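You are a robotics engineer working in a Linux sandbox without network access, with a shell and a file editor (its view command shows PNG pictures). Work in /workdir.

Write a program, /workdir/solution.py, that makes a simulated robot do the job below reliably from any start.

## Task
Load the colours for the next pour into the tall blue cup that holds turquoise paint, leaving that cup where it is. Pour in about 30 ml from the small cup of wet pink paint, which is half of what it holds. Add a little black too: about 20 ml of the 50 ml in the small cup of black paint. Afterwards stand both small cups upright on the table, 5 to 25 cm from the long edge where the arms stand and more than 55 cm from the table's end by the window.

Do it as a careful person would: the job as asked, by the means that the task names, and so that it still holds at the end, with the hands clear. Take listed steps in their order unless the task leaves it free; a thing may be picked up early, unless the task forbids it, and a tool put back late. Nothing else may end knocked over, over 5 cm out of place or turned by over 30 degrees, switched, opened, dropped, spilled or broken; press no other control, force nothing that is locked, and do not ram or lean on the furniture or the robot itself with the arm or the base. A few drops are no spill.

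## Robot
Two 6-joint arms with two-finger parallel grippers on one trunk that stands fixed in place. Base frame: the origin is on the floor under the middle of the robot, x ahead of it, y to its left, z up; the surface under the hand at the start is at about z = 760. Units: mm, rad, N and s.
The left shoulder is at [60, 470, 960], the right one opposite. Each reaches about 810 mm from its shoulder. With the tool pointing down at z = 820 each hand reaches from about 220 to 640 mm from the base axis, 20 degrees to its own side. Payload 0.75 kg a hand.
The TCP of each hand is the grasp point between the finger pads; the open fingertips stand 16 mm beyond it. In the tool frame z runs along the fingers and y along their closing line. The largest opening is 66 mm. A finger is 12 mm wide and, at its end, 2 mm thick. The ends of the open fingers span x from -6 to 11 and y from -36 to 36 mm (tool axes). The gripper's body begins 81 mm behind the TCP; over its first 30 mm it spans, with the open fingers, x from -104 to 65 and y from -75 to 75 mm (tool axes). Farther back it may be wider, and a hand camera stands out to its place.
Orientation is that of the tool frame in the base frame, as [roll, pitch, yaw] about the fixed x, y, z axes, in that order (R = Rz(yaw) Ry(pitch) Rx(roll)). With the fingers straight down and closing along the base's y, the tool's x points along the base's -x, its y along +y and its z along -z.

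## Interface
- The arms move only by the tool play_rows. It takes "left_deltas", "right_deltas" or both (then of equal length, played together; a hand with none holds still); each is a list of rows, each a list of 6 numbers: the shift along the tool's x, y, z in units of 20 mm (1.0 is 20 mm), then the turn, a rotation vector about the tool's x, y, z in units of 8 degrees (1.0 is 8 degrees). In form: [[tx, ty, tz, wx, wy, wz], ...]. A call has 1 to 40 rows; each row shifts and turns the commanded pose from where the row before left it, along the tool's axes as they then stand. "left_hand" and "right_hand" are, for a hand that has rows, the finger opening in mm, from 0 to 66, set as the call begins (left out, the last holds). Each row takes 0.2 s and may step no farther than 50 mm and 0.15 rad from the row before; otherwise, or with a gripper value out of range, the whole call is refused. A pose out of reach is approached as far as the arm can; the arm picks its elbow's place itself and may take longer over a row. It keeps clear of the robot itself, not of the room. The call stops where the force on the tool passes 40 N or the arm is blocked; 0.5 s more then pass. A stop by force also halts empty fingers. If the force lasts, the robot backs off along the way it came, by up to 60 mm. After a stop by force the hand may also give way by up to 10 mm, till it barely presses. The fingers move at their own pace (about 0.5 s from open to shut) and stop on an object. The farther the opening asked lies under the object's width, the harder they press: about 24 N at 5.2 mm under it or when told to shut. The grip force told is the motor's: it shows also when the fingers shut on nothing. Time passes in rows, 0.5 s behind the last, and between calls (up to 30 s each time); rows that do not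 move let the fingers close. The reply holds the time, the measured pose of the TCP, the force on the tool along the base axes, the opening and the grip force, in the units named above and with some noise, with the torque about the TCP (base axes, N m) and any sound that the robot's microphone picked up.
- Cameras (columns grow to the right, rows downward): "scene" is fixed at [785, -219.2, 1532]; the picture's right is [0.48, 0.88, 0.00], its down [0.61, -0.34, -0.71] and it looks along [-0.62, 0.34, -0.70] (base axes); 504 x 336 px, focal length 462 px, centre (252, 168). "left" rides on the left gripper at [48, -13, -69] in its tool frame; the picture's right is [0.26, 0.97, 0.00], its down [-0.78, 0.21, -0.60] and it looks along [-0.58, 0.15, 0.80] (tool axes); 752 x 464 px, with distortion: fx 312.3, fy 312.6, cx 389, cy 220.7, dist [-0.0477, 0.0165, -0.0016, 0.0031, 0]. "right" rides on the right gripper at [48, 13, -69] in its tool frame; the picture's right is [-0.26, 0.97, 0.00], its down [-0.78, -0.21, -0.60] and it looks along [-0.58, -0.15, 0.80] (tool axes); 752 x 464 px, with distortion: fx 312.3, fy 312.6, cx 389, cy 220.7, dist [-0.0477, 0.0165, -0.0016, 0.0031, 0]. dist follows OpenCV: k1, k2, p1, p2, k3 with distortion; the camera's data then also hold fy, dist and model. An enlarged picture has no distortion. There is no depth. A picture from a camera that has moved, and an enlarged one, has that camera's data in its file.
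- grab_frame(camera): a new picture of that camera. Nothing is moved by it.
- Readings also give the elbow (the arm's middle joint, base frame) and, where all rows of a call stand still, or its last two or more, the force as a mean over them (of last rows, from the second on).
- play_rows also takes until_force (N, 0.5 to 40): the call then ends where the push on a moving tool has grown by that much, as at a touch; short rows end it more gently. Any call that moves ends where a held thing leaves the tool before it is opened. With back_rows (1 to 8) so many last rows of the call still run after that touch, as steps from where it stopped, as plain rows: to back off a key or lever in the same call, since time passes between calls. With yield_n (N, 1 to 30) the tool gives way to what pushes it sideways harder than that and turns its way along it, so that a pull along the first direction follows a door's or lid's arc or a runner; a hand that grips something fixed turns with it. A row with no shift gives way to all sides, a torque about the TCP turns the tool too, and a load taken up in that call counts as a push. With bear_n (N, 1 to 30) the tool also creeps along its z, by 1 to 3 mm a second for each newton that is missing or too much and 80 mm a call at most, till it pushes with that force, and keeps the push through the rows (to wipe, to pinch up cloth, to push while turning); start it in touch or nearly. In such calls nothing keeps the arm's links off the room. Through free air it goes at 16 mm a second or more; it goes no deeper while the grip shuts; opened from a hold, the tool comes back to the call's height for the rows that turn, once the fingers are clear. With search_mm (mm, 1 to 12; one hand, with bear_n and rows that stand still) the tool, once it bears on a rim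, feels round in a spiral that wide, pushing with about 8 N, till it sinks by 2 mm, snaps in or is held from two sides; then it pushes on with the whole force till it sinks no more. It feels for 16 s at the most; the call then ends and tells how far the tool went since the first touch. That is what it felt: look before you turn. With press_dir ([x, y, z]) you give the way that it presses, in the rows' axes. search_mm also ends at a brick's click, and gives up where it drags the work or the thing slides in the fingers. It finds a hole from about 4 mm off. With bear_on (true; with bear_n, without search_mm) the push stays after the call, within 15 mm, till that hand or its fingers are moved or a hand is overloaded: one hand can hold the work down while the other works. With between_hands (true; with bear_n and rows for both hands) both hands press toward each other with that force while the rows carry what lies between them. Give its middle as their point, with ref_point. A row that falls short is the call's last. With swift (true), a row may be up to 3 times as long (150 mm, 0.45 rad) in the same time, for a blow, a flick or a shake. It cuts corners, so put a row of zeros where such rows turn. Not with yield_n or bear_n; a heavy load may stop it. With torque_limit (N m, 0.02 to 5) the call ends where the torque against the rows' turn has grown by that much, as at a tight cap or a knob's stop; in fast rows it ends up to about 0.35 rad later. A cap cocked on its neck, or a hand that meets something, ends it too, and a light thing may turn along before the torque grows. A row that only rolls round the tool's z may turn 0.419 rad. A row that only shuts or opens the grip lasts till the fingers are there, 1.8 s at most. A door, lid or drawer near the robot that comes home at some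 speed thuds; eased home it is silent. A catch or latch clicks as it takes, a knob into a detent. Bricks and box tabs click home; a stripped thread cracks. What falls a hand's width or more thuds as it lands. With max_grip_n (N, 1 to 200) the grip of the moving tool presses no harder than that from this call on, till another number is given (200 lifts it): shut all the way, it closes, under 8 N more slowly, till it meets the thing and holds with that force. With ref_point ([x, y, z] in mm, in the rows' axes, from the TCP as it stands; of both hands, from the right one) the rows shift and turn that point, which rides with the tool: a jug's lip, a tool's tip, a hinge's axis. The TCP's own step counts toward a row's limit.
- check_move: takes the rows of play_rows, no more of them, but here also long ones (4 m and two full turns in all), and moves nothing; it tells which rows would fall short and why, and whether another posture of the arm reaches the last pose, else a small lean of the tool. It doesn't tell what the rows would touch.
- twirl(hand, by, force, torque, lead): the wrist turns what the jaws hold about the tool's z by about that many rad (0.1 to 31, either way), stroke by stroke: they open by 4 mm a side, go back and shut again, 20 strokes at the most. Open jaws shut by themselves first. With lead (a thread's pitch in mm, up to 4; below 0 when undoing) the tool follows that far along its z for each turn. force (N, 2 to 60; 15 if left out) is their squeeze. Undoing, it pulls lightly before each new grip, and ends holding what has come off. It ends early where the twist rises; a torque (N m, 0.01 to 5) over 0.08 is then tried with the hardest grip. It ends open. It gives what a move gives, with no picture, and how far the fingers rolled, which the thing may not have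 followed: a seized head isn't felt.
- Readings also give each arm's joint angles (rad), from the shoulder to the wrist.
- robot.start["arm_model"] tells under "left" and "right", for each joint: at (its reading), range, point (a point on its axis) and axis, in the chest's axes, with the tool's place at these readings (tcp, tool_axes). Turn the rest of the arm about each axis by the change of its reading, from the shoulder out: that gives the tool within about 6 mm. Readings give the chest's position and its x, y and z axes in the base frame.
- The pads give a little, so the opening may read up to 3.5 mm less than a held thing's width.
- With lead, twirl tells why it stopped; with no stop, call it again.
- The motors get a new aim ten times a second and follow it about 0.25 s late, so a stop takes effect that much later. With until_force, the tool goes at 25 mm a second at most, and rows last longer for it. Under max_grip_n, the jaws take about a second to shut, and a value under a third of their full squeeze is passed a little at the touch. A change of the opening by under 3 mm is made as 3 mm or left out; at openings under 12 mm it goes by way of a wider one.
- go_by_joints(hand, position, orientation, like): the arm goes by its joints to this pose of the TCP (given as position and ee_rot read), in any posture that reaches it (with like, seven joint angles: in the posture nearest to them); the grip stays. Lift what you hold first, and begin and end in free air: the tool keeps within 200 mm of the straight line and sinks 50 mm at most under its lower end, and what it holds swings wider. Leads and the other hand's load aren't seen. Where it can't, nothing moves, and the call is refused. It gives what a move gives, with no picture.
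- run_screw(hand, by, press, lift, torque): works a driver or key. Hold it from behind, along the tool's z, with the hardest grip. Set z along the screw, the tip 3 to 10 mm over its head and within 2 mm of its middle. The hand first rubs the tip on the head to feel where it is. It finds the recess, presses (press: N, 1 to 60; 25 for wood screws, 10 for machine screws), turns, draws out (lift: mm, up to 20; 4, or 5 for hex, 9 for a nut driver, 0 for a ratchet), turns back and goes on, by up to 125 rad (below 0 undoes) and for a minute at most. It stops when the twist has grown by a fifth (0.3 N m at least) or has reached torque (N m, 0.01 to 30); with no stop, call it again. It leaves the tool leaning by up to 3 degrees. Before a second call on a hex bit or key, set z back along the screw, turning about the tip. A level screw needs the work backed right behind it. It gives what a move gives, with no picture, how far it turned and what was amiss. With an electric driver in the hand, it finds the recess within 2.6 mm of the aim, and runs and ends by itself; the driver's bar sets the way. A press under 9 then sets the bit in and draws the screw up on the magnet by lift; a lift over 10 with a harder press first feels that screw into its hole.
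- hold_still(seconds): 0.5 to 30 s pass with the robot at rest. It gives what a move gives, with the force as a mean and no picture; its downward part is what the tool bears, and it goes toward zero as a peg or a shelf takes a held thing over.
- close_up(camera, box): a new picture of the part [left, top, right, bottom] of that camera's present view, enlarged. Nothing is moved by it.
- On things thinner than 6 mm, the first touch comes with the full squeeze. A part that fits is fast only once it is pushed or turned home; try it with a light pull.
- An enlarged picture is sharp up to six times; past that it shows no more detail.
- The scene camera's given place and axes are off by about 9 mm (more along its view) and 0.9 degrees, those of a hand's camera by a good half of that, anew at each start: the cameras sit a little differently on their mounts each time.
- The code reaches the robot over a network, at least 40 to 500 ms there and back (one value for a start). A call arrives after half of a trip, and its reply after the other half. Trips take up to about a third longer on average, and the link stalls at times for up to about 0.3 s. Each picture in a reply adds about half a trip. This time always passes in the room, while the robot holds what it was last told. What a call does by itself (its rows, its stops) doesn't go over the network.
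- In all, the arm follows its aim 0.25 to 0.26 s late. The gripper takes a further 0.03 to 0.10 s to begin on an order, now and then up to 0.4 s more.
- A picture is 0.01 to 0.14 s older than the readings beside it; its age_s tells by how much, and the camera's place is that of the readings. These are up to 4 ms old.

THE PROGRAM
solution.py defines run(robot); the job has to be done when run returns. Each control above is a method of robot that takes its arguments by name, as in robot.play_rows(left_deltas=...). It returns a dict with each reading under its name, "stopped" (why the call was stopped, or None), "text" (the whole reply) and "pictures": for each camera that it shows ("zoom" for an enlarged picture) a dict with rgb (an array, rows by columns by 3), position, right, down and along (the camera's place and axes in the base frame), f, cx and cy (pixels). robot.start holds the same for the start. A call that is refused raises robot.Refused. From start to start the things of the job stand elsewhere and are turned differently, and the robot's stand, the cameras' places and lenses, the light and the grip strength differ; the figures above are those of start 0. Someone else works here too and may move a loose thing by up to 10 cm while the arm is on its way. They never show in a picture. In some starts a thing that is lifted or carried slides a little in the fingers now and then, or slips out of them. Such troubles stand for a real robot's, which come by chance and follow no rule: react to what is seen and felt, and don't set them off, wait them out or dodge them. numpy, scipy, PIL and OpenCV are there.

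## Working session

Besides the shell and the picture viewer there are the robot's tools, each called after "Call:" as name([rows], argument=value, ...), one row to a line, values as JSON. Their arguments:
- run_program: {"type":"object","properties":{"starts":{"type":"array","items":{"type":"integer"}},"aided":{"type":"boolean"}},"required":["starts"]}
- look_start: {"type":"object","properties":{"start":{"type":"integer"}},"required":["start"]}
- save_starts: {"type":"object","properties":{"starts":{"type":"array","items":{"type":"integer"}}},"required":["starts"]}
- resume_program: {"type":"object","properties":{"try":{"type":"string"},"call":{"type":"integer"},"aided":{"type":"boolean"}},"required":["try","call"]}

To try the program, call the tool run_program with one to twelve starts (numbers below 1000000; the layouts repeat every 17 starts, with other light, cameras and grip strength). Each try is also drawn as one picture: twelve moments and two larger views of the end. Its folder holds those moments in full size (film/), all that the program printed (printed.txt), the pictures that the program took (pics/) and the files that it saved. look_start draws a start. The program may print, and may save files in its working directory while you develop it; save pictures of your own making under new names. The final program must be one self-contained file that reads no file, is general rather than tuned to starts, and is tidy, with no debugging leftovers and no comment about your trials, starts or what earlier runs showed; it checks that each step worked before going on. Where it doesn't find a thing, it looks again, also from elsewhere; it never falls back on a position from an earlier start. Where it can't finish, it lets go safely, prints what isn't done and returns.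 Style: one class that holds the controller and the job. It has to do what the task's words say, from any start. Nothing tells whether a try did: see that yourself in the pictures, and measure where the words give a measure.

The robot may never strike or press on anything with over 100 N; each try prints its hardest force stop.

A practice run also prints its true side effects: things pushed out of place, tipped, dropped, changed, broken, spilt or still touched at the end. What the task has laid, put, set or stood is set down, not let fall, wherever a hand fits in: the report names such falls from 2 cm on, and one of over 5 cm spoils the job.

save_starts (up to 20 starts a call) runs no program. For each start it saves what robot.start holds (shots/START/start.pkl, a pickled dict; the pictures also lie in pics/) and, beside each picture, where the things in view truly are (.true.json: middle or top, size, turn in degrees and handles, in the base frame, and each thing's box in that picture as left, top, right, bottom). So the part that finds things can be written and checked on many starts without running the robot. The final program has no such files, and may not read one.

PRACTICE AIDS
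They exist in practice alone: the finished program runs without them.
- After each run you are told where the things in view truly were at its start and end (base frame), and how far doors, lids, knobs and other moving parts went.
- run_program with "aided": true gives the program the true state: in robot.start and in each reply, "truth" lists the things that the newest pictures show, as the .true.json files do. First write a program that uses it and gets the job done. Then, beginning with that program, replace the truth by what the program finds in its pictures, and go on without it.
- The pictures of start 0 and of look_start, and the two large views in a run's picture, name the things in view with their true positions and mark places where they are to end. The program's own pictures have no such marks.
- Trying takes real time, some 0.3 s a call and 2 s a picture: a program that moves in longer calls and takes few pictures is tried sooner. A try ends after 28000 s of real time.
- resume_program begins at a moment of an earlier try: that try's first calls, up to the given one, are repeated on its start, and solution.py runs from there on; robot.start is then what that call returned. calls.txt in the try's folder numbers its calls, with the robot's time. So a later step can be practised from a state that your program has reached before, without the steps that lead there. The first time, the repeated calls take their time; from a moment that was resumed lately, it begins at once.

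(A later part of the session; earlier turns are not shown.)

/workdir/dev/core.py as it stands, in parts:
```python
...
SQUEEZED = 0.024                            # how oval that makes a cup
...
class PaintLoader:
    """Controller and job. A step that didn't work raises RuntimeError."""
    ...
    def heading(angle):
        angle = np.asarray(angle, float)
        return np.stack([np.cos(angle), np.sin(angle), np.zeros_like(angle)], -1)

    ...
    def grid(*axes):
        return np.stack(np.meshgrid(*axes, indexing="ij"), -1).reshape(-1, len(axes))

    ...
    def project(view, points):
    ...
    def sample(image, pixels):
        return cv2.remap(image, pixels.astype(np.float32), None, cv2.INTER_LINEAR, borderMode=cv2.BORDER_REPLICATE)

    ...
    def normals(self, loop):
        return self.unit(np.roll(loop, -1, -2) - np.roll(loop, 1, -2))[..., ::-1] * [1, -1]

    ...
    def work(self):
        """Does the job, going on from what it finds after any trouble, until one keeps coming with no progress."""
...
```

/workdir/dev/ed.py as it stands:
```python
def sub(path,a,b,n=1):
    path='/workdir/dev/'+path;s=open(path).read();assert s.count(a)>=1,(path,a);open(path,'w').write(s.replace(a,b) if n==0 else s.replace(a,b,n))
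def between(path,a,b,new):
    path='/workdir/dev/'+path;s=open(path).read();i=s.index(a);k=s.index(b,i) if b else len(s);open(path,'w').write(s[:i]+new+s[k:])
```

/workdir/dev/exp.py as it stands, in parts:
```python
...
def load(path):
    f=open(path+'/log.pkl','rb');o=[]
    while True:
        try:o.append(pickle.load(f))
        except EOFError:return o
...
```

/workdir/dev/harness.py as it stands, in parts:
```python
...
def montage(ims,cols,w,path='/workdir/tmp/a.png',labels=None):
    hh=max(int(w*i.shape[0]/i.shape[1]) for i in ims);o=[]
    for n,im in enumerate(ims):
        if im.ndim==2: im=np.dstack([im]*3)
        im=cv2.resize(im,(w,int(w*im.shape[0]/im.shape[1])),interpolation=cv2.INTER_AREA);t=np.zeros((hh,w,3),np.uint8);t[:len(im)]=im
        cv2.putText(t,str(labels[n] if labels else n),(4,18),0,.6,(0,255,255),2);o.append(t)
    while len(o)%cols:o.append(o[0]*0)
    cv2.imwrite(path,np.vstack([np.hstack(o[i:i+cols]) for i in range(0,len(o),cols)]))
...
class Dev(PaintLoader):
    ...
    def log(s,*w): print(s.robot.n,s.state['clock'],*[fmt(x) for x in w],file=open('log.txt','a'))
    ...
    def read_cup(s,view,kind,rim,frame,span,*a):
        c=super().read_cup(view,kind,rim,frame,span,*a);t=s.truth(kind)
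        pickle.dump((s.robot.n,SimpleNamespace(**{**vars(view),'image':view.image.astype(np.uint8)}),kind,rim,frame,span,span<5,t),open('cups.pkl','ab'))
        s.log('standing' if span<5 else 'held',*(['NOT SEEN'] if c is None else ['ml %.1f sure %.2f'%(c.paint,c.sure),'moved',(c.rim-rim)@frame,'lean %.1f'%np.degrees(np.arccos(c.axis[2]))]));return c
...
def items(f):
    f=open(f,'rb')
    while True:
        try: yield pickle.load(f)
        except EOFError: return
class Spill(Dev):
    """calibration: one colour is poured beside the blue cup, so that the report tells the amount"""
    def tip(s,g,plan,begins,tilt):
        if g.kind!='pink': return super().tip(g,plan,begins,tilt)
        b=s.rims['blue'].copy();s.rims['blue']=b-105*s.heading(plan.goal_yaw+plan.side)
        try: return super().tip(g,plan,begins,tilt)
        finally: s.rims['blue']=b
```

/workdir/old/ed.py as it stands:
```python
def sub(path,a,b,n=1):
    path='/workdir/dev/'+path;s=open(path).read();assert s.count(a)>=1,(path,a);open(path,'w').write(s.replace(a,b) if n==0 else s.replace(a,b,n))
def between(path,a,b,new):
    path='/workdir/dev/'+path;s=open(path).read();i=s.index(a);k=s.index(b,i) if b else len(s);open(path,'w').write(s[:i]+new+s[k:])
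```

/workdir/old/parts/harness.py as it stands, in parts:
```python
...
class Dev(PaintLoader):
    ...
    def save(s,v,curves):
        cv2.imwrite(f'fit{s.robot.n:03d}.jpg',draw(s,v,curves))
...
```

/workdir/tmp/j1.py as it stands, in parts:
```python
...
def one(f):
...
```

```bash
cd /workdir; ls runs/023_start63 runs/016_start0; grep -il "spil" runs/*/*.txt runs/*/*.json 2>/dev/null | head; ls . dev tmp | head -150 | tr '\n' ' '; cat NOTES* notes* 2>/dev/null | head -50
```

```text
runs/016_start0:
calls.txt
cups.pkl
film
film.png
fit023.jpg
fit031.jpg
fit035.jpg
fit038.jpg
fit043.jpg
fit046.jpg
fit048.jpg
fit054.jpg
fit057.jpg
fit059.jpg
fit063.jpg
fit070.jpg
fit082.jpg
fit085.jpg
fit097.jpg
fit101.jpg
fit104.jpg
fit109.jpg
fit112.jpg
fit114.jpg
fit116.jpg
fit118.jpg
fit120.jpg
fit126.jpg
fit129.jpg
fit131.jpg
fit135.jpg
fit142.jpg
log.pkl
log.txt
pics
printed.txt
solution.py

runs/023_start63:
calls.txt
film
film.png
pics
printed.txt
solution.py
runs/016_start0/printed.txt
runs/016_start46/printed.txt
runs/016_start47/printed.txt
runs/016_start48/printed.txt
runs/016_start49/printed.txt
runs/016_start50/printed.txt
.: dev old pics runs shots solution.py start0 tmp  dev: __pycache__ core.py ed.py exp.py f.py fric.py gauge.py harness.py kin.py m.py q.sh s.py stub.py vis.py  tmp: a.png b.png best.py cam.py e1.py e2.py e3.py feas.py fing.py fr.py geo.py j1.pkl j1.py lefts.png m.py m2.py mont.py mont2.py pl.py r1.py rights.png rounds.pkl rp scenes0.png scenes1.png t1.py t2.py t3.py t4.py t5.py t6.py t7.py t8.py t9.py tips.py tr.py tri.py u1.py u2.py u3.py u4.py v1.py v10.py v10black.pkl v10pink.pkl v11.py v12.py v13.py v14.py v15.py v2.py v3.pkl v3.py v4.pkl v4.py v5.py v6.pkl v6.py v6b.py v7.py v8.py v9.py w1.py w2.py w3.py w4.py w5.py w6.py w7.py w8.py w9.py 
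```

```bash
cd /workdir; for s in 0 46 47 48 49 50; do echo == $s; cat runs/016_start$s/printed.txt | cut -c1-260; done; cat runs/016_start0/solution.py; grep -il "spil" runs/*/printed.txt
```

```text
== 0
SPILLING black
Poured 29 ml of pink paint.
Poured 22 ml of black paint.
{'pink': 29.0, 'black': 21.6} {'pink': 59.5, 'black': 45.4}
== 46
SPILLING pink
Poured 29 ml of pink paint.
Poured 19 ml of black paint.
{'pink': 29.4, 'black': 18.5} {'pink': 59.2, 'black': 48.1}
== 47
SPILLING pink
Poured 30 ml of pink paint.
Poured 19 ml of black paint.
{'pink': 29.8, 'black': 18.6} {'pink': 59.1, 'black': 47.9}
== 48
SPILLING black
Poured 30 ml of pink paint.
Poured 20 ml of black paint.
{'pink': 29.7, 'black': 20.4} {'pink': 58.7, 'black': 48.1}
== 49
SPILLING black
Poured 31 ml of pink paint.
Poured 21 ml of black paint.
{'pink': 31.3, 'black': 21.2} {'pink': 59.5, 'black': 48.3}
== 50
SPILLING black
Poured 31 ml of pink paint.
Poured 19 ml of black paint.
{'pink': 31.3, 'black': 19.5} {'pink': 59.1, 'black': 47.6}
import sys;sys.path.insert(0,'/workdir/dev')
import harness,core
def run(robot):
    harness.Spill(robot).work()
runs/016_start0/printed.txt
runs/016_start46/printed.txt
runs/016_start47/printed.txt
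runs/016_start48/printed.txt
runs/016_start49/printed.txt
runs/016_start50/printed.txt
```

```bash
cd /workdir; python - <<'EOF'
import sys;sys.path.insert(0,'/workdir/dev')
from ed import between
between('harness.py','class Spill(Dev)',None,'''class Spill(Dev):
    """calibration: one colour is poured beside the blue cup, so that the report tells the amount"""
    def __init__(s,robot,kinds):
        super().__init__(robot);s.kinds=kinds;print('SPILLING',kinds)
    def ready(s,g): return True if g.kind in s.kinds else super().ready(g)
    def tip(s,g,plan,begins,tilt):
        if g.kind not in s.kinds: return super().tip(g,plan,begins,tilt)
        b=s.rims['blue'].copy();s.rims['blue']=b-105*s.heading(plan.goal_yaw+plan.side)
        try: return super().tip(g,plan,begins,tilt)
        finally: s.rims['blue']=b
    def report(s):
        super().report();print({k:round(v,1) for k,v in s.poured.items()},{k:round(v,1) for k,v in s.held_at_first.items()})
''')
EOF
cat > solution.py <<'EOF'
import sys;sys.path.insert(0,'/workdir/dev')
import harness,core
def run(robot): harness.Spill(robot,['black','pink']).work()
EOF
```

```text
(no output)
```

Call:
run_program(starts=[63,58], aided=true)

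```text
start 63: the program ran to its end; ended at 367 s after 152 calls; force stops 0; side effects: spilled 50 ml or g; something was spilt; picture: runs/024_start63/film.png
truly, at the start (base frame, mm): used cup with dried pink paint middle [399.0, 149.0, 790.0], turned 48.0 degrees; blue rinsing cup middle [422.0, 10.0, 815.0], turned 134.0 degrees; table front edge top [455.0, 400.0, 760.0], turned -90.0 degrees; small paint cup middle [359.0, -113.0, 788.0], turned -151.0 degrees; black paint bottle nozzle cap middle [655.0, 100.0, 978.0], turned -105.0 degrees; black paint bottle middle [655.0, 100.0, 864.0], turned -105.0 degrees
truly, at the end (base frame, mm): used cup with dried pink paint middle [416.0, 155.0, 790.0], turned 54.0 degrees; blue rinsing cup middle [422.0, 10.0, 815.0], turned 134.0 degrees; table front edge top [455.0, 400.0, 760.0], turned -90.0 degrees; small paint cup middle [517.0, -88.0, 788.0], turned 176.0 degrees; microfibre cloth middle [451.0, -531.0, 762.0], its own corners [[295.0, -362.0, 740.0], [295.0, -685.0, 737.0], [606.0, -693.0, 763.0], [608.0, -370.0, 765.0]], 100% lying open
SPILLING ['black', 'pink']
The pink cup holds 42 of its 59 ml.
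The pink cup holds 30 of its 59 ml.
The black cup holds 38 of its 48 ml.
The black cup holds 30 of its 48 ml.
The black cup holds 23 of its 48 ml.
Poured 30 ml of pink paint.
Poured 25 ml of black paint.
Not done: it should be about 20 ml.
{'pink': np.float64(29.6), 'black': np.float64(25.1)} {'pink': np.float64(59.1), 'black': np.float64(47.8)}

start 58: the program ran to its end; ended at 565 s after 260 calls; force stops 4, the hardest at 40 N; side effects: spilled 38 ml or g; something was spilt; picture: runs/024_start58/film.png
truly, at the start (base frame, mm): used cup with dried pink paint middle [425.0, 310.0, 790.0], turned -137.0 degrees; blue rinsing cup middle [500.0, 118.0, 815.0], turned -133.0 degrees; table front edge top [405.0, 500.0, 760.0], turned -90.0 degrees; small paint cup middle [301.0, -34.0, 788.0], turned 169.0 degrees; black paint bottle nozzle cap middle [700.0, 280.0, 978.0], turned -105.0 degrees; black paint bottle middle [700.0, 280.0, 864.0], turned -105.0 degrees
truly, at the end (base frame, mm): used cup with dried pink paint middle [428.0, 305.0, 790.0], turned -144.0 degrees; blue rinsing cup middle [500.0, 118.0, 815.0], turned -133.0 degrees; table front edge top [405.0, 500.0, 760.0], turned -90.0 degrees; small paint cup middle [306.0, -32.0, 788.0], turned 172.0 degrees; microfibre cloth middle [401.0, -431.0, 762.0], its own corners [[245.0, -262.0, 740.0], [246.0, -585.0, 737.0], [556.0, -593.0, 763.0], [558.0, -270.0, 765.0]], 100% lying open
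SPILLING ['black', 'pink']
The pink cup holds 45 of its 59 ml.
The pink cup holds 32 of its 59 ml.
The pink cup holds 28 of its 59 ml.
The black cup holds 42 of its 48 ml.
Trouble: the left hand didn't get there: stopped in row 5 (left hand): the force on the tool passed its limit at 40 N (the readings are from after the stop); the commanded pose is now the measured one.
Trouble: the left hand didn't get there: stopped in row 13 (left hand): the force on the tool passed its limit at 40 N (the readings are from after the stop); the commanded pose is now the measured one.
Trouble: the left hand didn't get there: stopped in row 13 (left hand): the force on the tool passed its limit at 40 N (the readings are from after the stop); the commanded pose is now the measured one.
Trouble: the left hand didn't get there: stopped in row 13 (left hand): the force on the tool passed its limit at 40 N (the readings are from after the stop); the commanded pose is now the measured one.
Poured 31 ml of pink paint.
Poured 7 ml of black paint.
Not done: it should be about 20 ml.
Not done: the black cup isn't seen standing where it is wanted.
{'pink': np.float64(30.6), 'black': np.float64(6.7)} {'pink': np.float64(59.1), 'black': np.float64(48.3)}
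```

```bash
cd /workdir; cp dev/core.py solution.py; grep -E "held|tilt|plan" runs/024_start63/log.txt | cut -c1-150; cat > tmp/j2.py <<'EOF'
import sys;sys.path.insert(0,'/workdir/dev')
from harness import *
R=pickle.load(open('/workdir/tmp/j1.pkl','rb'))
sys.path.insert(0,'/workdir/tmp')
import j1
R.append(j1.one('/workdir/runs/024_start63/cups.pkl'))
pickle.dump(R,open('/workdir/tmp/j1b.pkl','wb'))
want=['024_start63','015_start36','017_start10','019_start0','019_start6','019_start15','021_start51','022_start15','018_start7']
ims=[];lab=[]
for f,o in R:
    if f.split('/')[-2] in want:
        o=[x for x in o if x[1] is not None][-10:]
        o=o+[(0,0,0,np.zeros((180,180,3),np.uint8))]*(10-len(o))
        for n,p,r,im in o: ims.append(np.ascontiguousarray(im[15:-15,15:-15,::-1]));lab.append('%.1f %.1f'%(p,r))
montage(ims,10,190,labels=lab)
EOF
python tmp/j2.py
```

```text
15 21.4 plan pink True left 1 1.01 [-95. -95. -30.]
35 49.2 held ml 59.0 sure 0.95 moved [ 0.4   1.91 -1.14] lean 0.1
41 58.3 held ml 59.1 sure 0.91 moved [ 0.73 -0.53 -0.44] lean 0.5
45 69.0 tilt - read 52.3 true 54 off blue [-64.8 -88.9  -1.1]
48 83.8 held ml 42.1 sure 0.84 moved [-0.61  0.35  0.45] lean 0.3
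50 93.3 held ml 42.2 sure 0.89 moved [ 0.18 -0.15 -0.07] lean 0.2
55 103.6 tilt - read 59.2 true 61 off blue [-65.6 -89.2  -1.3]
58 118.3 held ml 29.2 sure 0.90 moved [ 0.16 -0.08  0.07] lean 0.1
60 127.8 held ml 30.5 sure 0.91 moved [-0.18  0.17 -0.19] lean 0.5
62 139.2 held ml 29.5 sure 0.93 moved [ 0.06 -0.11  0.34] lean 0.7
64 152.9 held ml 29.1 sure 0.92 moved [-0.23 -0.01 -0.17] lean 0.6
68 159.1 held ml 27.0 sure 0.86 moved [ 0.23  0.33 -0.58] lean 0.2
80 180.4 plan black True right 1 1.01 [110. 110.  30.]
96 204.5 held ml 47.4 sure 0.94 moved [ 0.1 -2.5 -1.4] lean 2.1
102 212.5 held ml 47.8 sure 0.96 moved [0.1 0.1 2.4] lean 1.5
106 223.0 tilt - read 48.4 true 48 off blue [-80.5  70.2   3.9]
109 237.3 held ml 37.8 sure 0.92 moved [-0.28  0.14 -0.01] lean 0.5
111 246.5 held ml 37.7 sure 0.95 moved [ 0.03  0.35 -0.15] lean 0.4
116 255.9 tilt - read 54.9 true 54 off blue [-81.   69.6   3.6]
119 270.4 held ml 29.9 sure 0.86 moved [-0.13 -0.52  0.13] lean 0.3
121 279.5 held ml 29.8 sure 0.95 moved [-0.09  0.11  0.27] lean 0.3
126 288.8 tilt - read 56.3 true 56 off blue [-81.6  70.7   4.4]
129 303.5 held ml 24.2 sure 0.85 moved [0.27 0.11 0.19] lean 1.1
131 312.7 held ml 25.6 sure 0.93 moved [-0.31  0.07 -0.37] lean 0.5
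133 323.9 held ml 22.7 sure 0.91 moved [ 0.36 -0.03  0.22] lean 0.6
135 337.1 held ml 22.7 sure 0.91 moved [0.01 0.06 0.03] lean 0.7
139 343.3 held ml 23.1 sure 0.91 moved [-0.39 -0.84 -0.68] lean 0.6
```

View /workdir/tmp/a.png

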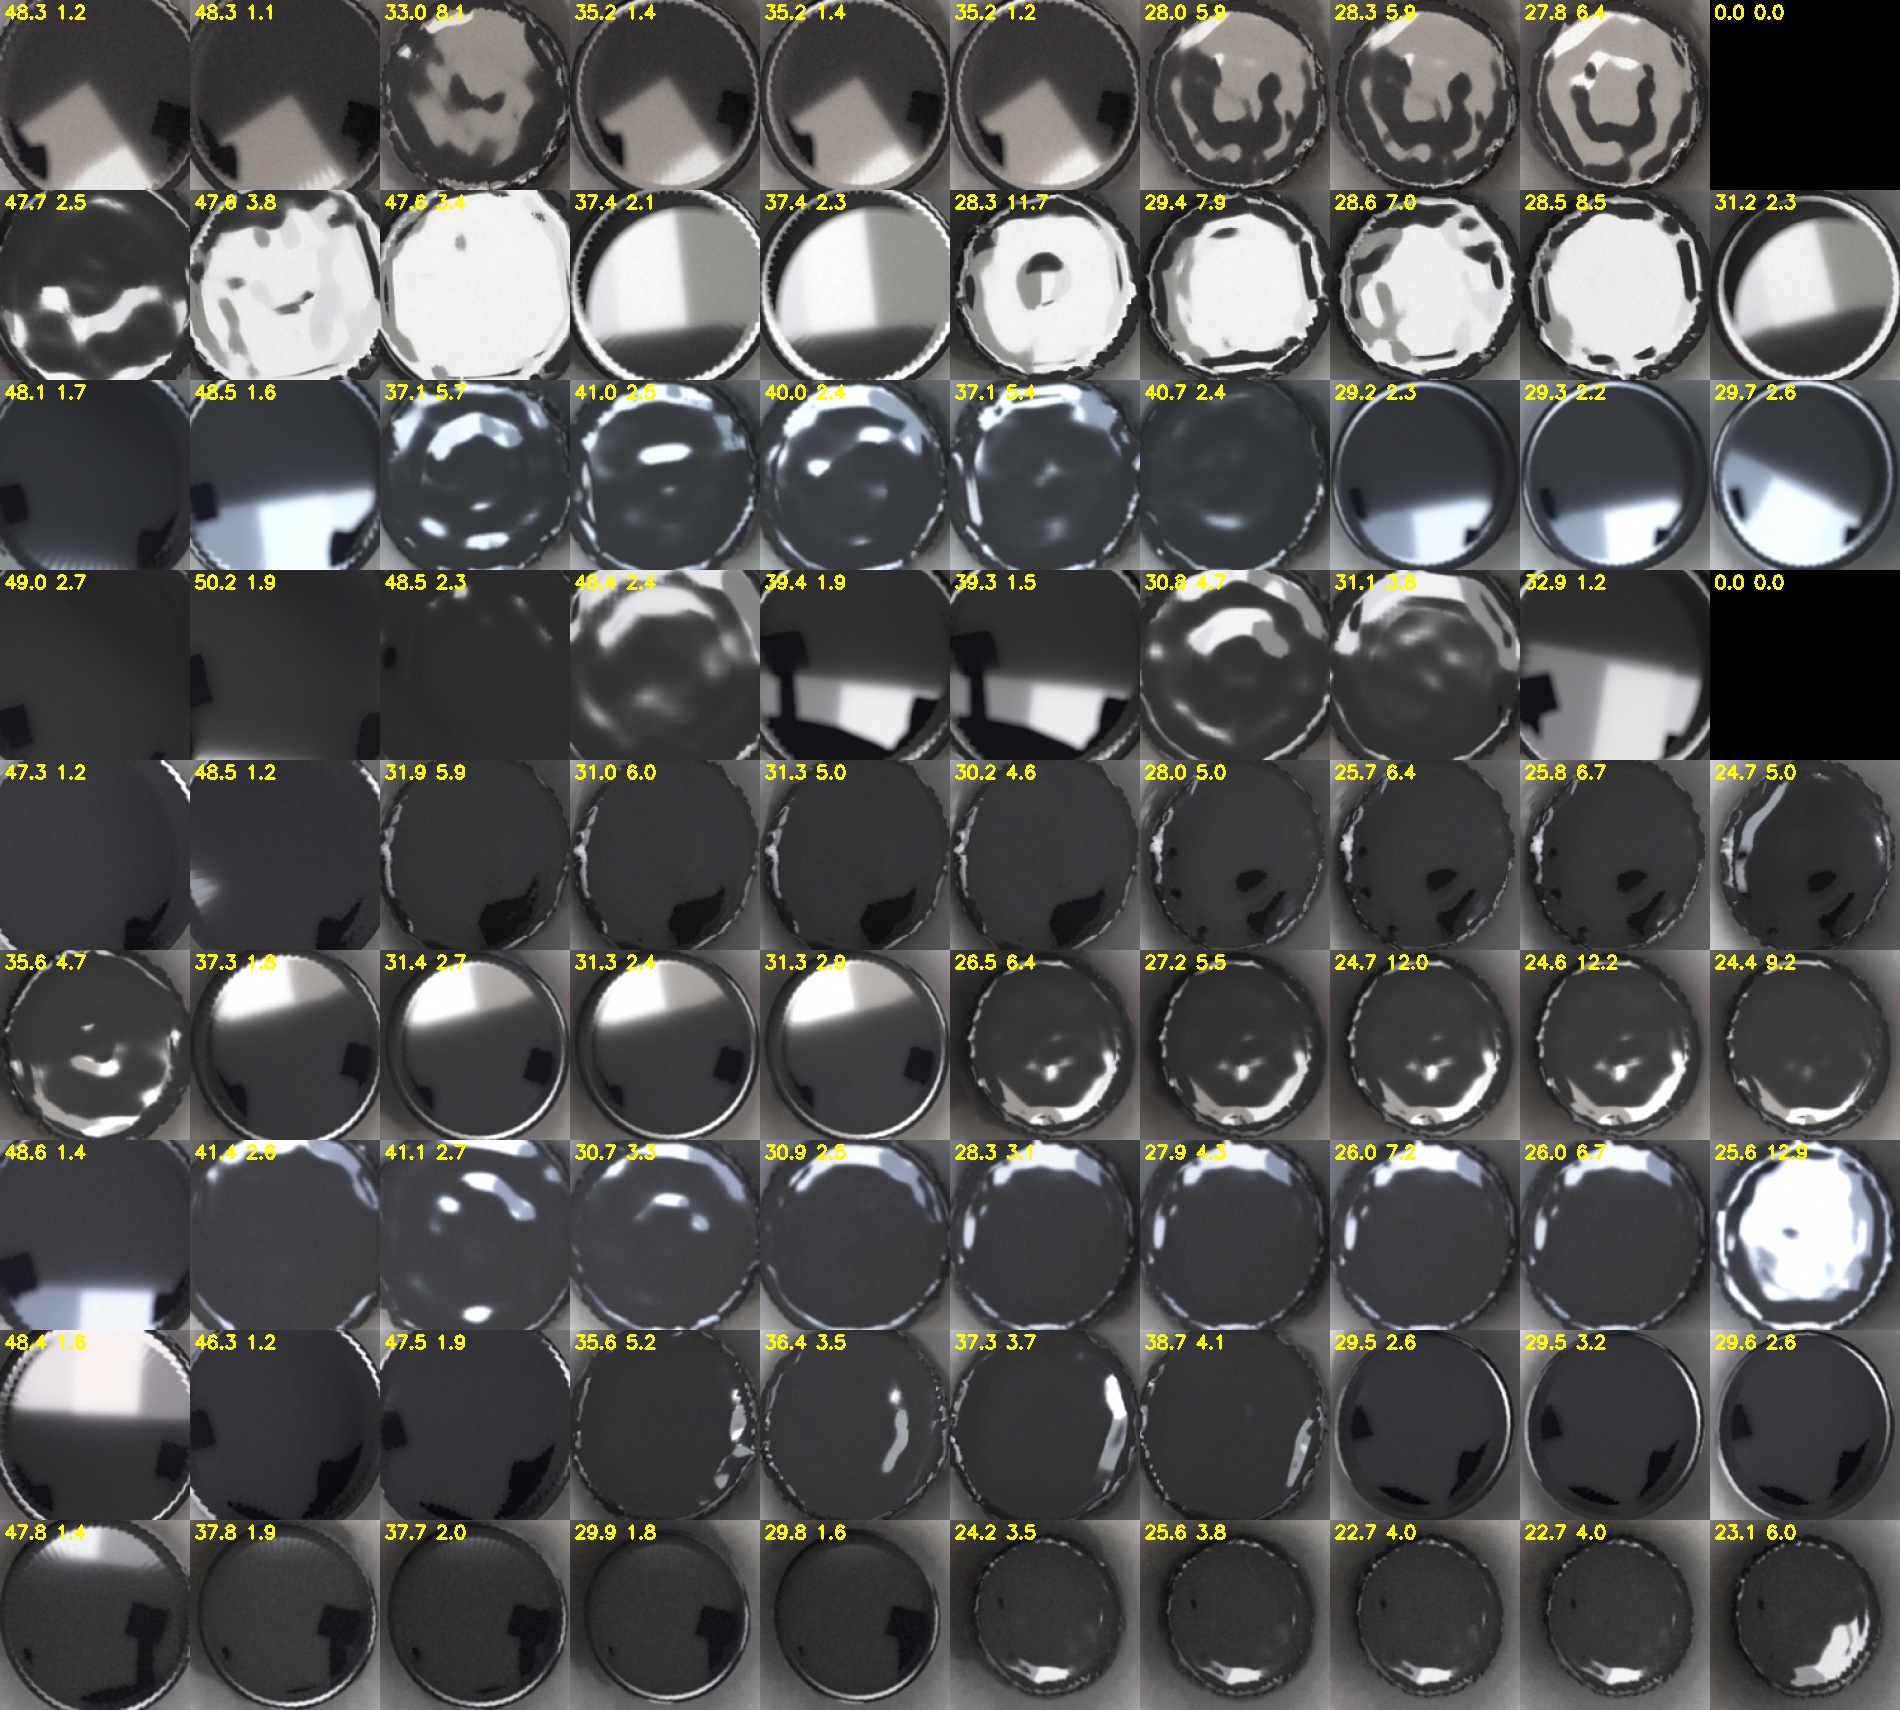

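View /workdir/runs/024_start58/film.png

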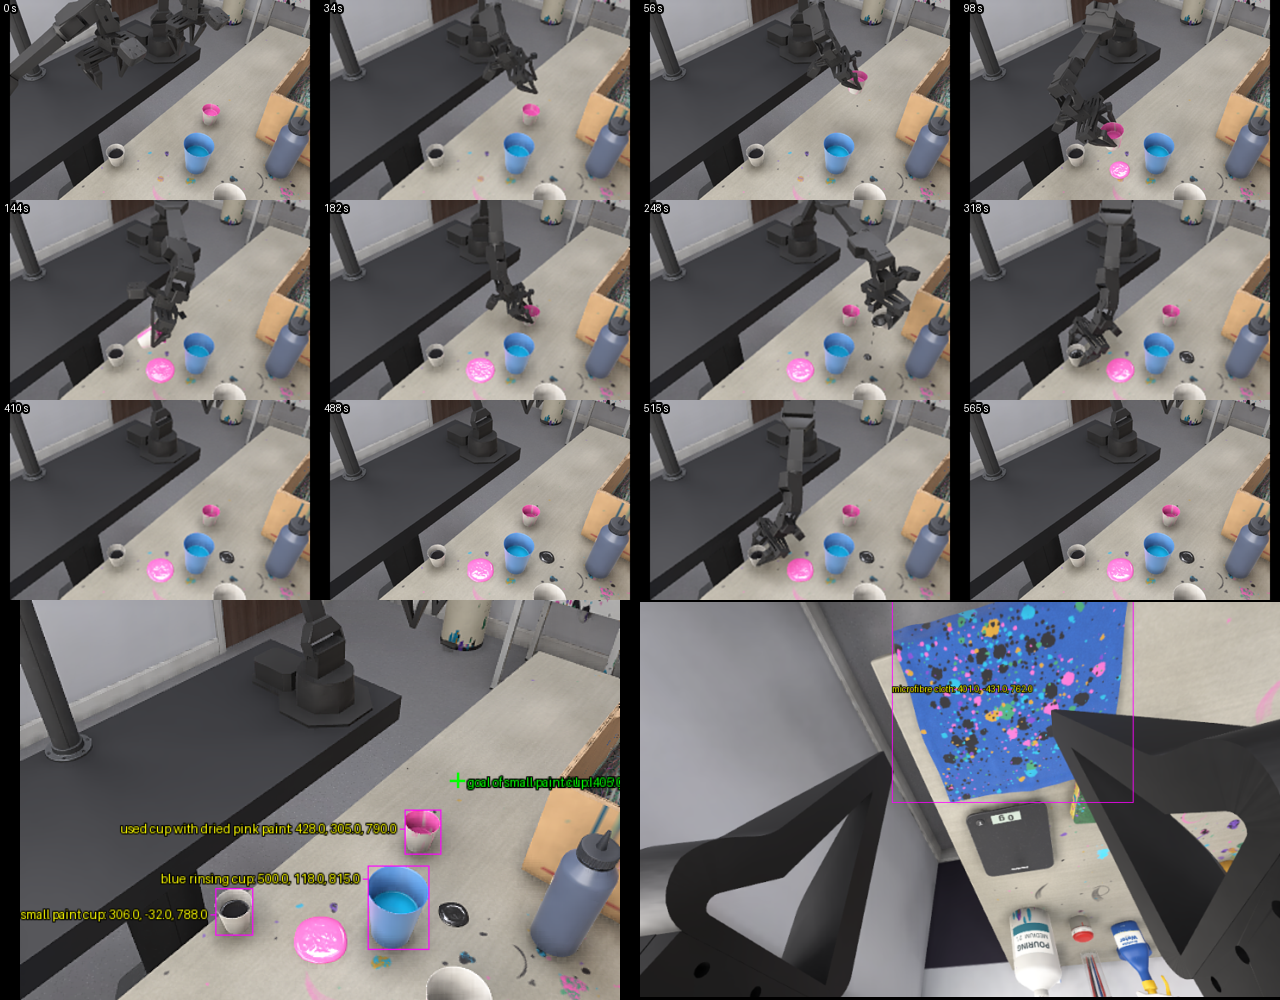

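```bash
cd /workdir; cat > tmp/j3.py <<'EOF'
import sys;sys.path.insert(0,'/workdir/dev')
from harness import *
L=load('/workdir/runs/024_start58')
for i,(n,name,kw,d) in enumerate(L):
    if d.get('stopped'):
        for m in (i-1,i):
            n,name,kw,d=L[m];print(n,name,d['left_position'],np.round(d['left_joint angles'],2),d['left_ft_force'],d['left_elbow'],d.get('stopped') and d['stopped'][:40])
print(L[0][3]['arm_model']['left']['range'])
EOF
python tmp/j3.py; sed -n '/plan black/,$p' runs/024_start58/log.txt | cut -c1-140 | head -50
```

```text
82 201.7 plan black True left 1 1.00 [-105. -105.  -15.]
84 206.5 high black 0.96 [0. 2. 0.]
86 209.6 low black 0.96 [ 2. -2.  0.]
89 213.0 standing ml 44.2 sure 0.89 moved [ 0.03 -0.1  -0.38] lean 3.2
89 213.0 standing ml 46.5 sure 0.93 moved [-0.2   0.29 -0.28] lean 2.1
89 213.0 level [-0.1 -2.1  0. ] mount [-1.4 -4.6  1.7] 0.93 err [ 1.7 -0.7  4.4]
94 222.8 shift [-4.8 -9.2  3.7]
97 229.1 held ml 47.1 sure 0.98 moved [ 1.7  2.9 -0.9] lean 2.5
99 233.2 scene blue 0.94 [ 1.43 -1.71  0.  ]
99 233.2 scene pink 0.93 [ 3.9 -7.1  0. ]
101 237.2 blue [4.1 4.7 0. ] err [ 2.  -2.1  3.7]
101 237.2 shift [-2.2 -2.8  3.7]
103 239.9 held ml 48.3 sure 0.99 moved [-0.08 -0.02 -0.45] lean 1.8
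107 251.0 tilt - read 48.3 true 46 off blue [-54.6 -86.7  -4. ]
110 265.7 held ml 40.5 sure 0.84 moved [0.48 0.32 0.15] lean 1.7
112 275.2 held ml 42.0 sure 0.91 moved [ 0.02 -0.12  0.03] lean 1.7
114 286.6 held ml 41.0 sure 0.90 moved [-0.02 -0.04 -0.01] lean 1.8
116 300.2 held ml 41.6 sure 0.89 moved [-0.05  0.08  0.09] lean 1.3
117 300.2 scene blue 0.94 [1.43 1.43 0.  ]
117 300.2 scene pink 0.94 [ 3.9 -7.1  0. ]
122 312.2 held ml 39.6 sure 0.93 moved [-0.38 -0.54  0.22] lean 0.8
129 323.9 standing ml 37.6 sure 0.99 moved [-0.05  0.05 -0.48] lean 0.4
129 323.9 standing ml 37.6 sure 0.98 moved [ 0.04  0.02 -0.02] lean 0.4
129 323.9 level [-0.6 -2.2  0. ] mount [-1.4 -4.6  1.7] 0.93 err [ 1.8 -1.3  5. ]
135 334.3 scene blue 0.94 [ 1.43 -1.71  0.  ]
135 334.3 scene pink 0.94 [1.71 1.71 0.  ]
135 334.3 scene black 0.87 [0. 2. 0.]
135 334.3 plan black True left 1 1.01 [-110. -110.  -15.]
137 338.6 high black 0.97 [-6. -2.  0.]
139 341.6 low black 0.96 [-4. -6.  0.]
142 345.0 standing ml 37.9 sure 0.98 moved [-0.07 -0.11 -0.33] lean 1.5
142 345.0 standing ml 37.9 sure 0.98 moved [-0.02  0.18 -0.15] lean 1.7
142 345.0 level [-0.35 -1.69  0.  ] mount [-1.4 -4.6  1.7] 0.93 err [ 0.5 -1.   4.9]
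145 348.6 standing ml 37.7 sure 0.99 moved [-0.08  0.   -0.34] lean 0.6
145 348.6 standing ml 37.6 sure 0.99 moved [ 0.    0.06 -0.08] lean 0.7
145 348.6 level [-0.6 -2.3  0. ] mount [-1.4 -4.6  1.7] 0.93 err [ 1.5 -1.1  4.6]
150 357.8 shift [ -3.  -11.8   7.4]
153 363.6 held ml 38.9 sure 0.99 moved [ 0.41  1.18 -1.24] lean 0.4
155 367.6 scene blue 0.94 [ 1.43 -1.71  0.  ]
155 367.6 scene pink 0.93 [1.71 1.71 0.  ]
157 371.8 blue [1.8 5.5 0. ] err [ 1.9 -2.5  3.7]
157 371.8 shift [-2.7 -4.6  7.4]
159 374.5 held ml 39.2 sure 0.99 moved [ 0.23 -0.22 -0.02] lean 0.4
164 388.1 held ml 40.5 sure 0.97 moved [ 0.12 -0.23  0.1 ] lean 0.9
171 400.2 standing ml 38.9 sure 0.90 moved [-0.11 -0.09 -0.43] lean 0.1
171 400.2 standing ml 38.9 sure 0.90 moved [ 0.01  0.01 -0.01] lean 0.1
171 400.2 level [-0.7 -2.3  0. ] mount [-1.4 -4.6  1.7] 0.93 err [ 1.7 -1.8  4.9]
177 410.2 scene blue 0.94 [-1.71 -1.71  0.  ]
177 410.2 scene pink 0.94 [-2.7 -0.5  0. ]
177 410.2 scene black 0.89 [0. 2. 0.]Traceback (most recent call last):
  File "/workdir/tmp/j3.py", line 7, in <module>
    n,name,kw,d=L[m];print(n,name,d['left_position'],np.round(d['left_joint angles'],2),d['left_ft_force'],d['left_elbow'],d.get('stopped') and d['stopped'][:40])
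                                  ~^^^^^^^^^^^^^^^^^
KeyError: 'left_position'
```

```bash
cd /workdir; cat > tmp/j4.py <<'EOF'
import sys;sys.path.insert(0,'/workdir/dev')
from harness import *
from multiprocessing import Pool
j=PaintLoader.__new__(PaintLoader)
def one(f):
    out=[]
    for n,v,kind,rim,frame,span,standing,t in items(f):
        if kind!='black' or standing: continue
        v.image=v.image.astype(np.float32)
        c=j.read_cup(v,kind,rim,frame,span,SQUEEZED)
        if c is None: continue
        pixels=j.project(v,c.edge);m=pixels.mean(0).astype(int)-100
        if m.min()<0: continue
        out.append((f.split('/')[-2],n,c.paint,pixels-m,v.image[m[1]:m[1]+200,m[0]:m[0]+200].astype(np.uint8)))
    return out
if __name__=='__main__':
    fs=sorted(glob.glob('/workdir/runs/01[2-9]*/cups.pkl')+glob.glob('/workdir/runs/02*/cups.pkl'))
    R=sum(Pool(2).map(one,fs),[])
    pickle.dump(R,open('/workdir/tmp/j4.pkl','wb'));print(len(R))
EOF
time python tmp/j4.py
```

```text
478
real	1m36.267s
user	3m1.059s
sys	0m5.903s
```

```bash
cd /workdir; cat > tmp/j3.py <<'EOF'
import sys;sys.path.insert(0,'/workdir/dev')
from harness import *
L=load('/workdir/runs/024_start58')
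for i,(n,name,kw,d) in enumerate(L):
    if d.get('stopped'):
        print(n,name,len(kw['left_deltas']),d['left_position'],d['left_ee_rot'],np.round(d['left_joint angles'],2),d['left_ft_force'],d['left_elbow'],d.get('stopped') and d['stopped'][:40])
print(L[0][3]['arm_model']['left']['range'])
EOF
python tmp/j3.py; cat > tmp/j5.py <<'EOF'
import sys;sys.path.insert(0,'/workdir/dev')
from harness import *
j=PaintLoader.__new__(PaintLoader)
R=pickle.load(open('/workdir/tmp/j4.pkl','rb'))
def feats(pixels,im):
    g=im.astype(np.float32).mean(-1)
    across=pixels+j.normals(pixels)*np.arange(-10,10,.5)[:,None,None]
    strip=j.sample(g,across[:,2:-2])
    bumps=np.abs(gaussian_filter(strip,1.5,order=(0,2)))[:,4:-4]
    contrast=abs(np.median(strip[24:30]-strip[10:16]))
    r=np.median(bumps[18:].max(0))/(np.median(bumps[:14].max(0))+contrast/150)
    # outline: darkest step
    ls=gaussian_filter(np.log(strip+10),(1.5,0.7),order=(1,0))
    k=ls[10:30].argmin(0)+10;c=np.arange(len(k))
    a,b,d=ls[k-1,c],ls[k,c],ls[k+1,c];pos=(k+0.5*(a-d)/(a-2*b+d+1e-9).clip(1e-6)).clip(8,32)/2
    rough=np.median(np.abs(pos-gaussian_filter(pos,3)))
    return r,rough
F=np.array([feats(p,im) for _,_,_,p,im in R])
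np.save('/workdir/tmp/F.npy',F)
import matplotlib;matplotlib.use('Agg');import matplotlib.pyplot as plt
plt.figure(figsize=(9,7));plt.scatter(F[:,0],F[:,1],c=[r[2] for r in R],s=12);plt.colorbar();plt.xscale('log');plt.yscale('log');plt.grid(True,'both');plt.savefig('/workdir/tmp/b.png')
EOF
python tmp/j5.py
```

```text
118 play_rows 13 [565.6, 219.6, 949.2] [-3.103, -0.646, -1.873] [0.2 0.8 0.  0.9 0.7 1.5 1.5] [-14.0, 2.1, -2.4] [304.0, 409.0, 1134.1] stopped in row 5 (left hand): the force 
160 play_rows 19 [573.7, 218.7, 924.0] [3.129, -0.539, -1.944] [0.3 0.9 0.  0.6 0.5 1.6 1.5] [-32.0, 9.2, -5.3] [324.8, 395.1, 1094.1] stopped in row 13 (left hand): the force
202 play_rows 19 [574.2, 220.0, 925.7] [3.131, -0.524, -1.941] [0.3 0.9 0.  0.7 0.5 1.6 1.5] [-32.3, 7.9, -5.8] [324.0, 395.0, 1096.1] stopped in row 13 (left hand): the force
245 play_rows 19 [573.9, 219.5, 926.0] [3.136, -0.527, -1.941] [0.3 0.9 0.  0.7 0.5 1.6 1.5] [8.8, -2.5, 3.6] [323.0, 395.0, 1097.0] stopped in row 13 (left hand): the force
[[-3.05433, 3.05433], [-1.81514, 1.22173], [0.0, 0.0], [0.03491, 3.10669], [-3.05433, 3.05433], [-1.8326, 2.19911], [-3.05433, 3.05433]]Traceback (most recent call last):
  File "/workdir/tmp/j5.py", line 20, in <module>
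    import matplotlib;matplotlib.use('Agg');import matplotlib.pyplot as plt
    ^^^^^^^^^^^^^^^^^
ModuleNotFoundError: No module named 'matplotlib'
```

```bash
cd /workdir; cat > tmp/j6.py <<'EOF'
import sys;sys.path.insert(0,'/workdir/dev')
from harness import *
R=pickle.load(open('/workdir/tmp/j4.pkl','rb'));F=np.load('/workdir/tmp/F.npy')
im=np.full((700,900,3),255,np.uint8)
X=lambda r:int(50+800*(np.log(r)-np.log(.3))/(np.log(15)-np.log(.3)));Y=lambda q:int(650-600*(np.log(q)-np.log(.01))/(np.log(2)-np.log(.01)))
for r in (.5,1,1.3,2,3,5,10): cv2.line(im,(X(r),0),(X(r),700),(200,200,200));cv2.putText(im,str(r),(X(r),690),0,.5,0)
for q in (.02,.05,.1,.15,.2,.3,.5,1): cv2.line(im,(0,Y(q)),(900,Y(q)),(200,200,200));cv2.putText(im,str(q),(0,Y(q)),0,.5,0)
for (r,q),x in zip(F,R): cv2.circle(im,(X(r),Y(q)),3,(255,0,0) if x[2]>44 else (0,0,255),-1)
cv2.imwrite('/workdir/tmp/b.png',im)
EOF
python tmp/j6.py
```

```text
(no output)
```

View /workdir/tmp/b.png

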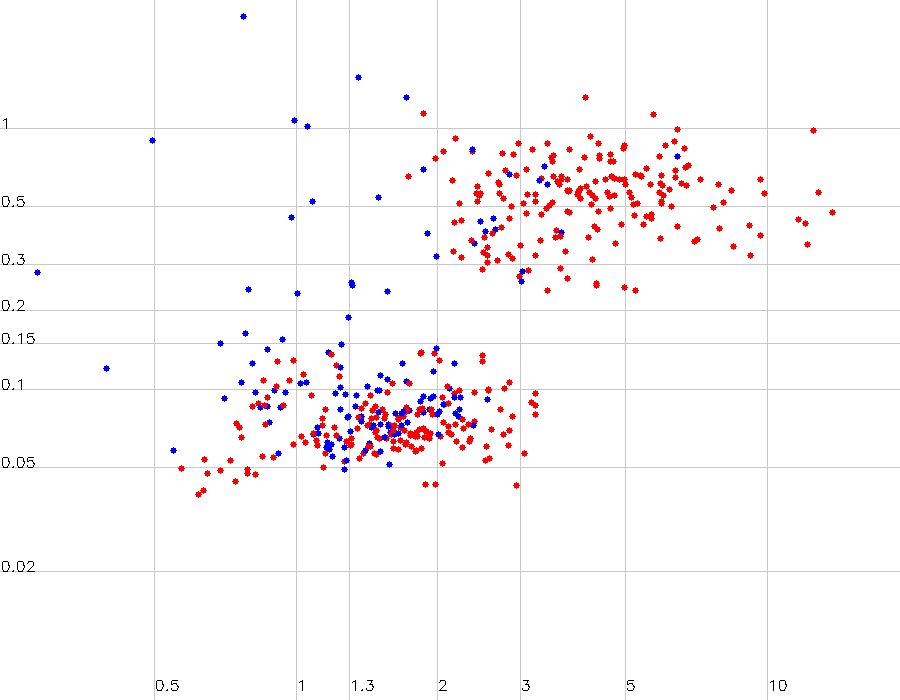

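```bash
cd /workdir; cat > tmp/j7.py <<'EOF'
import sys;sys.path.insert(0,'/workdir/dev')
from harness import *
R=pickle.load(open('/workdir/tmp/j4.pkl','rb'));F=np.load('/workdir/tmp/F.npy')
runs=sorted(set(r[0] for r in R));D=[]
for run in runs:
    lines=[l.split() for l in open(f'/workdir/runs/{run}/log.txt')]
    clock={int(l[0]):float(l[1]) for l in lines if l and l[0].isdigit()}
    tilts=[(int(l[0]),float(l[1]),l) for l in lines if len(l)>2 and l[2]=='tilt']
    rs=[(r[1],r[2],f[1]>0.18) for r,f in zip(R,F) if r[0]==run]
    if not rs: continue
    groups={}
    for n,p,w in rs:
        t=[x for x in tilts if rs[0][0]<x[0]<n]
        if t: groups.setdefault(t[-1][0],(t[-1],[]))[1].append((clock.get(n,0)-t[-1][1],p,w))
    s=[]
    for k,(t,g) in groups.items():
        l=t[2];rd=l[l.index('read')+1] if 'read' in l else '?';tr=l[l.index('true')+1] if 'true' in l else '?'
        s.append(f'[{rd}/{tr}] '+' '.join('%.1f%s'%(p,'w' if w else '') for dt,p,w in g))
        fl=[p for _,p,w in g if not w]
        if fl: D+=[(dt,p,p-np.median(fl)) for dt,p,w in g if w]
    print(run[1:3],run[9:],' | '.join(s))
D=np.array(D);print(len(D),D[:,2].mean(),D[:,2].std(),np.percentile(D[:,2],[5,25,50,75,95]))
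for lo,hi in((0,18),(18,28),(28,40),(40,200)):
    k=(D[:,0]>lo)&(D[:,0]<=hi);print(lo,hi,k.sum(),D[k,2].mean().round(1),D[k,2].std().round(1))
EOF
python tmp/j7.py
```

```text
Traceback (most recent call last):
  File "/workdir/tmp/j7.py", line 6, in <module>
    lines=[l.split() for l in open(f'/workdir/runs/{run}/log.txt')]
                              ~~~~^^^^^^^^^^^^^^^^^^^^^^^^^^^^^^^^
FileNotFoundError: [Errno 2] No such file or directory: '/workdir/runs/014_start1/log.txt'
```

```bash
cd /workdir; sed -i "s|^runs=sorted(set(r\[0\] for r in R));D=\[\]|import os;runs=sorted(set(r[0] for r in R if os.path.exists(f'/workdir/runs/{r[0]}/log.txt')));D=[]|" tmp/j7.py; python tmp/j7.py
```

```text
16 0 [50.6/56] 27.6w 27.6w 28.0w 28.0w 28.5w | [53.1/58] 23.7w 23.7w 24.5w
16 46 [49.0/50] 34.4w 34.5w 34.8w 32.6w 33.5w | [54.0/54] 29.7 29.6 29.5
16 47 [49.0/46] 38.3w 37.6w | [56.1/53] 29.2w 29.2w 29.5w
16 48 [48.9/48] 35.6w 35.5w 34.2w 34.1w 34.1w | [53.5/49] 33.2w 33.3w | [56.5/52] 30.2w 30.6w | [58.4/54] 27.8w 28.1w 27.2w
16 49 [48.7/50] 39.3w 34.1w 33.8w 34.0w 34.1w | [54.6/56] 26.4w 25.2w 25.0w 26.4
16 50 [49.1/50] 34.6 34.4 34.6 34.5 34.5 | [53.4/55] 28.4 28.2 28.2
17 1 [48.1/48] 36.5w 34.9w 34.8w | [51.9/51] 34.7 34.6 | [55.5/54] 29.9 29.9 30.1
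17 10 [47.7/47] 37.4 37.4 | [53.3/53] 28.3w 29.4w 28.6w 28.5w 31.2
17 13 [48.6/53] 31.3w 31.4w | [50.8/55] 27.5w 29.1w 25.9w 25.8w 26.4w
17 8 [48.4/52] 31.6w 31.4w | [50.5/50] 29.5w 31.1w 30.6w 30.9w | [52.3/52] 29.3w 29.0w 28.3w
18 12 [48.3/49] 36.2w 39.7w 36.3w 36.2w 37.5 | [53.6/54] 30.6 30.5 30.5 | [55.1/55] 28.0 27.9 28.1
18 15 [47.8/49] 36.6 36.4w 36.4w | [53.0/54] 29.8 29.6 29.3
18 16 [48.5/50] 33.7 33.7 33.6 | [52.4/54] 27.6 27.6 27.4
18 2 [48.4/50] 34.5 34.4 34.4 | [52.5/54] 29.4 29.2 29.4
18 5 [48.9/49] 33.6w 34.6w 35.1w 34.2w 33.0w | [53.8/54] 27.3 27.4 27.4
18 6 [48.3/47] 38.1w 37.8w 37.2w | [54.9/53] 31.3 31.2 | [56.7/55] 27.8 27.7 26.9
18 7 [48.0/47] 37.1w 41.0w 40.0w 37.1w 40.7w | [55.7/55] 29.2 29.3 29.7
18 9 [48.2/49] 36.3 36.5 | [53.7/54] 29.8 29.9 30.3
19 0 [46.9/47] 39.4 39.3 | [52.9/53] 30.8w 31.1w 32.9
19 15 [48.4/52] 31.9w 31.0w 31.3w 30.2w | [50.3/56] 28.0w 25.7w 25.8w 24.7w
19 5 [48.6/49] 34.9w 35.4w 35.9w 35.5w 35.9 | [53.6/54] 28.7 28.7 29.1
19 6 [48.2/48] 35.7w 35.2w 35.8w 35.6w 37.3 | [52.8/53] 31.4 31.3 31.3 | [54.9/55] 26.5w 27.2w 24.7w 24.6w 24.4w
19 7 [48.3/48] 38.0 37.8 | [54.6/54] 30.1 29.9 30.2
19 9 [47.7/48] 37.4 37.9 37.8 | [53.4/54] 29.8 30.1 30.4
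21 51 [48.2/44] 41.4w 41.1w | [56.7/53] 30.7w 30.9w | [58.3/54] 28.3w 27.9w 26.0w 26.0w 25.6w
21 52 [49.3/50] 33.7 33.6 | [53.3/54] 26.8 26.9 26.9
21 58 [48.4/48] 36.4w 36.5w | [53.8/53] 30.3 30.4 | [55.2/55] 27.8 27.8 28.0
22 15 [48.3/48] 35.6w 36.4w 37.3w 38.7w | [55.3/55] 29.5 29.5 29.6
22 52 [48.5/50] 34.3 34.3 | [52.9/54] 28.3 28.3 28.9
22 56 [49.5/50] 33.9w 34.4w 33.5w 35.1w 33.5 | [54.8/55] 26.2 26.2 25.9
22 7 [48.7/48] 36.1w 36.9w 36.5w | [54.7/54] 29.2w 29.2w 28.8w
24 58 [48.3/46] 40.5w 42.0w 41.0w 41.6w 39.6w 38.9w 39.2w 40.5 40.2 40.5 40.1 39.5 40.5 39.8
24 63 [48.4/48] 37.8 37.7 | [54.9/54] 29.9 29.8 | [56.3/56] 24.2w 25.6w 22.7w 22.7w 23.1w
34 -0.6844670580845419 1.304148551679925 [-2.7 -1.6 -1.  -0.   1.6]
0 18 9 -1.1 1.0
18 28 9 -0.3 1.5
28 40 7 -0.7 1.1
40 200 9 -0.7 1.3
```

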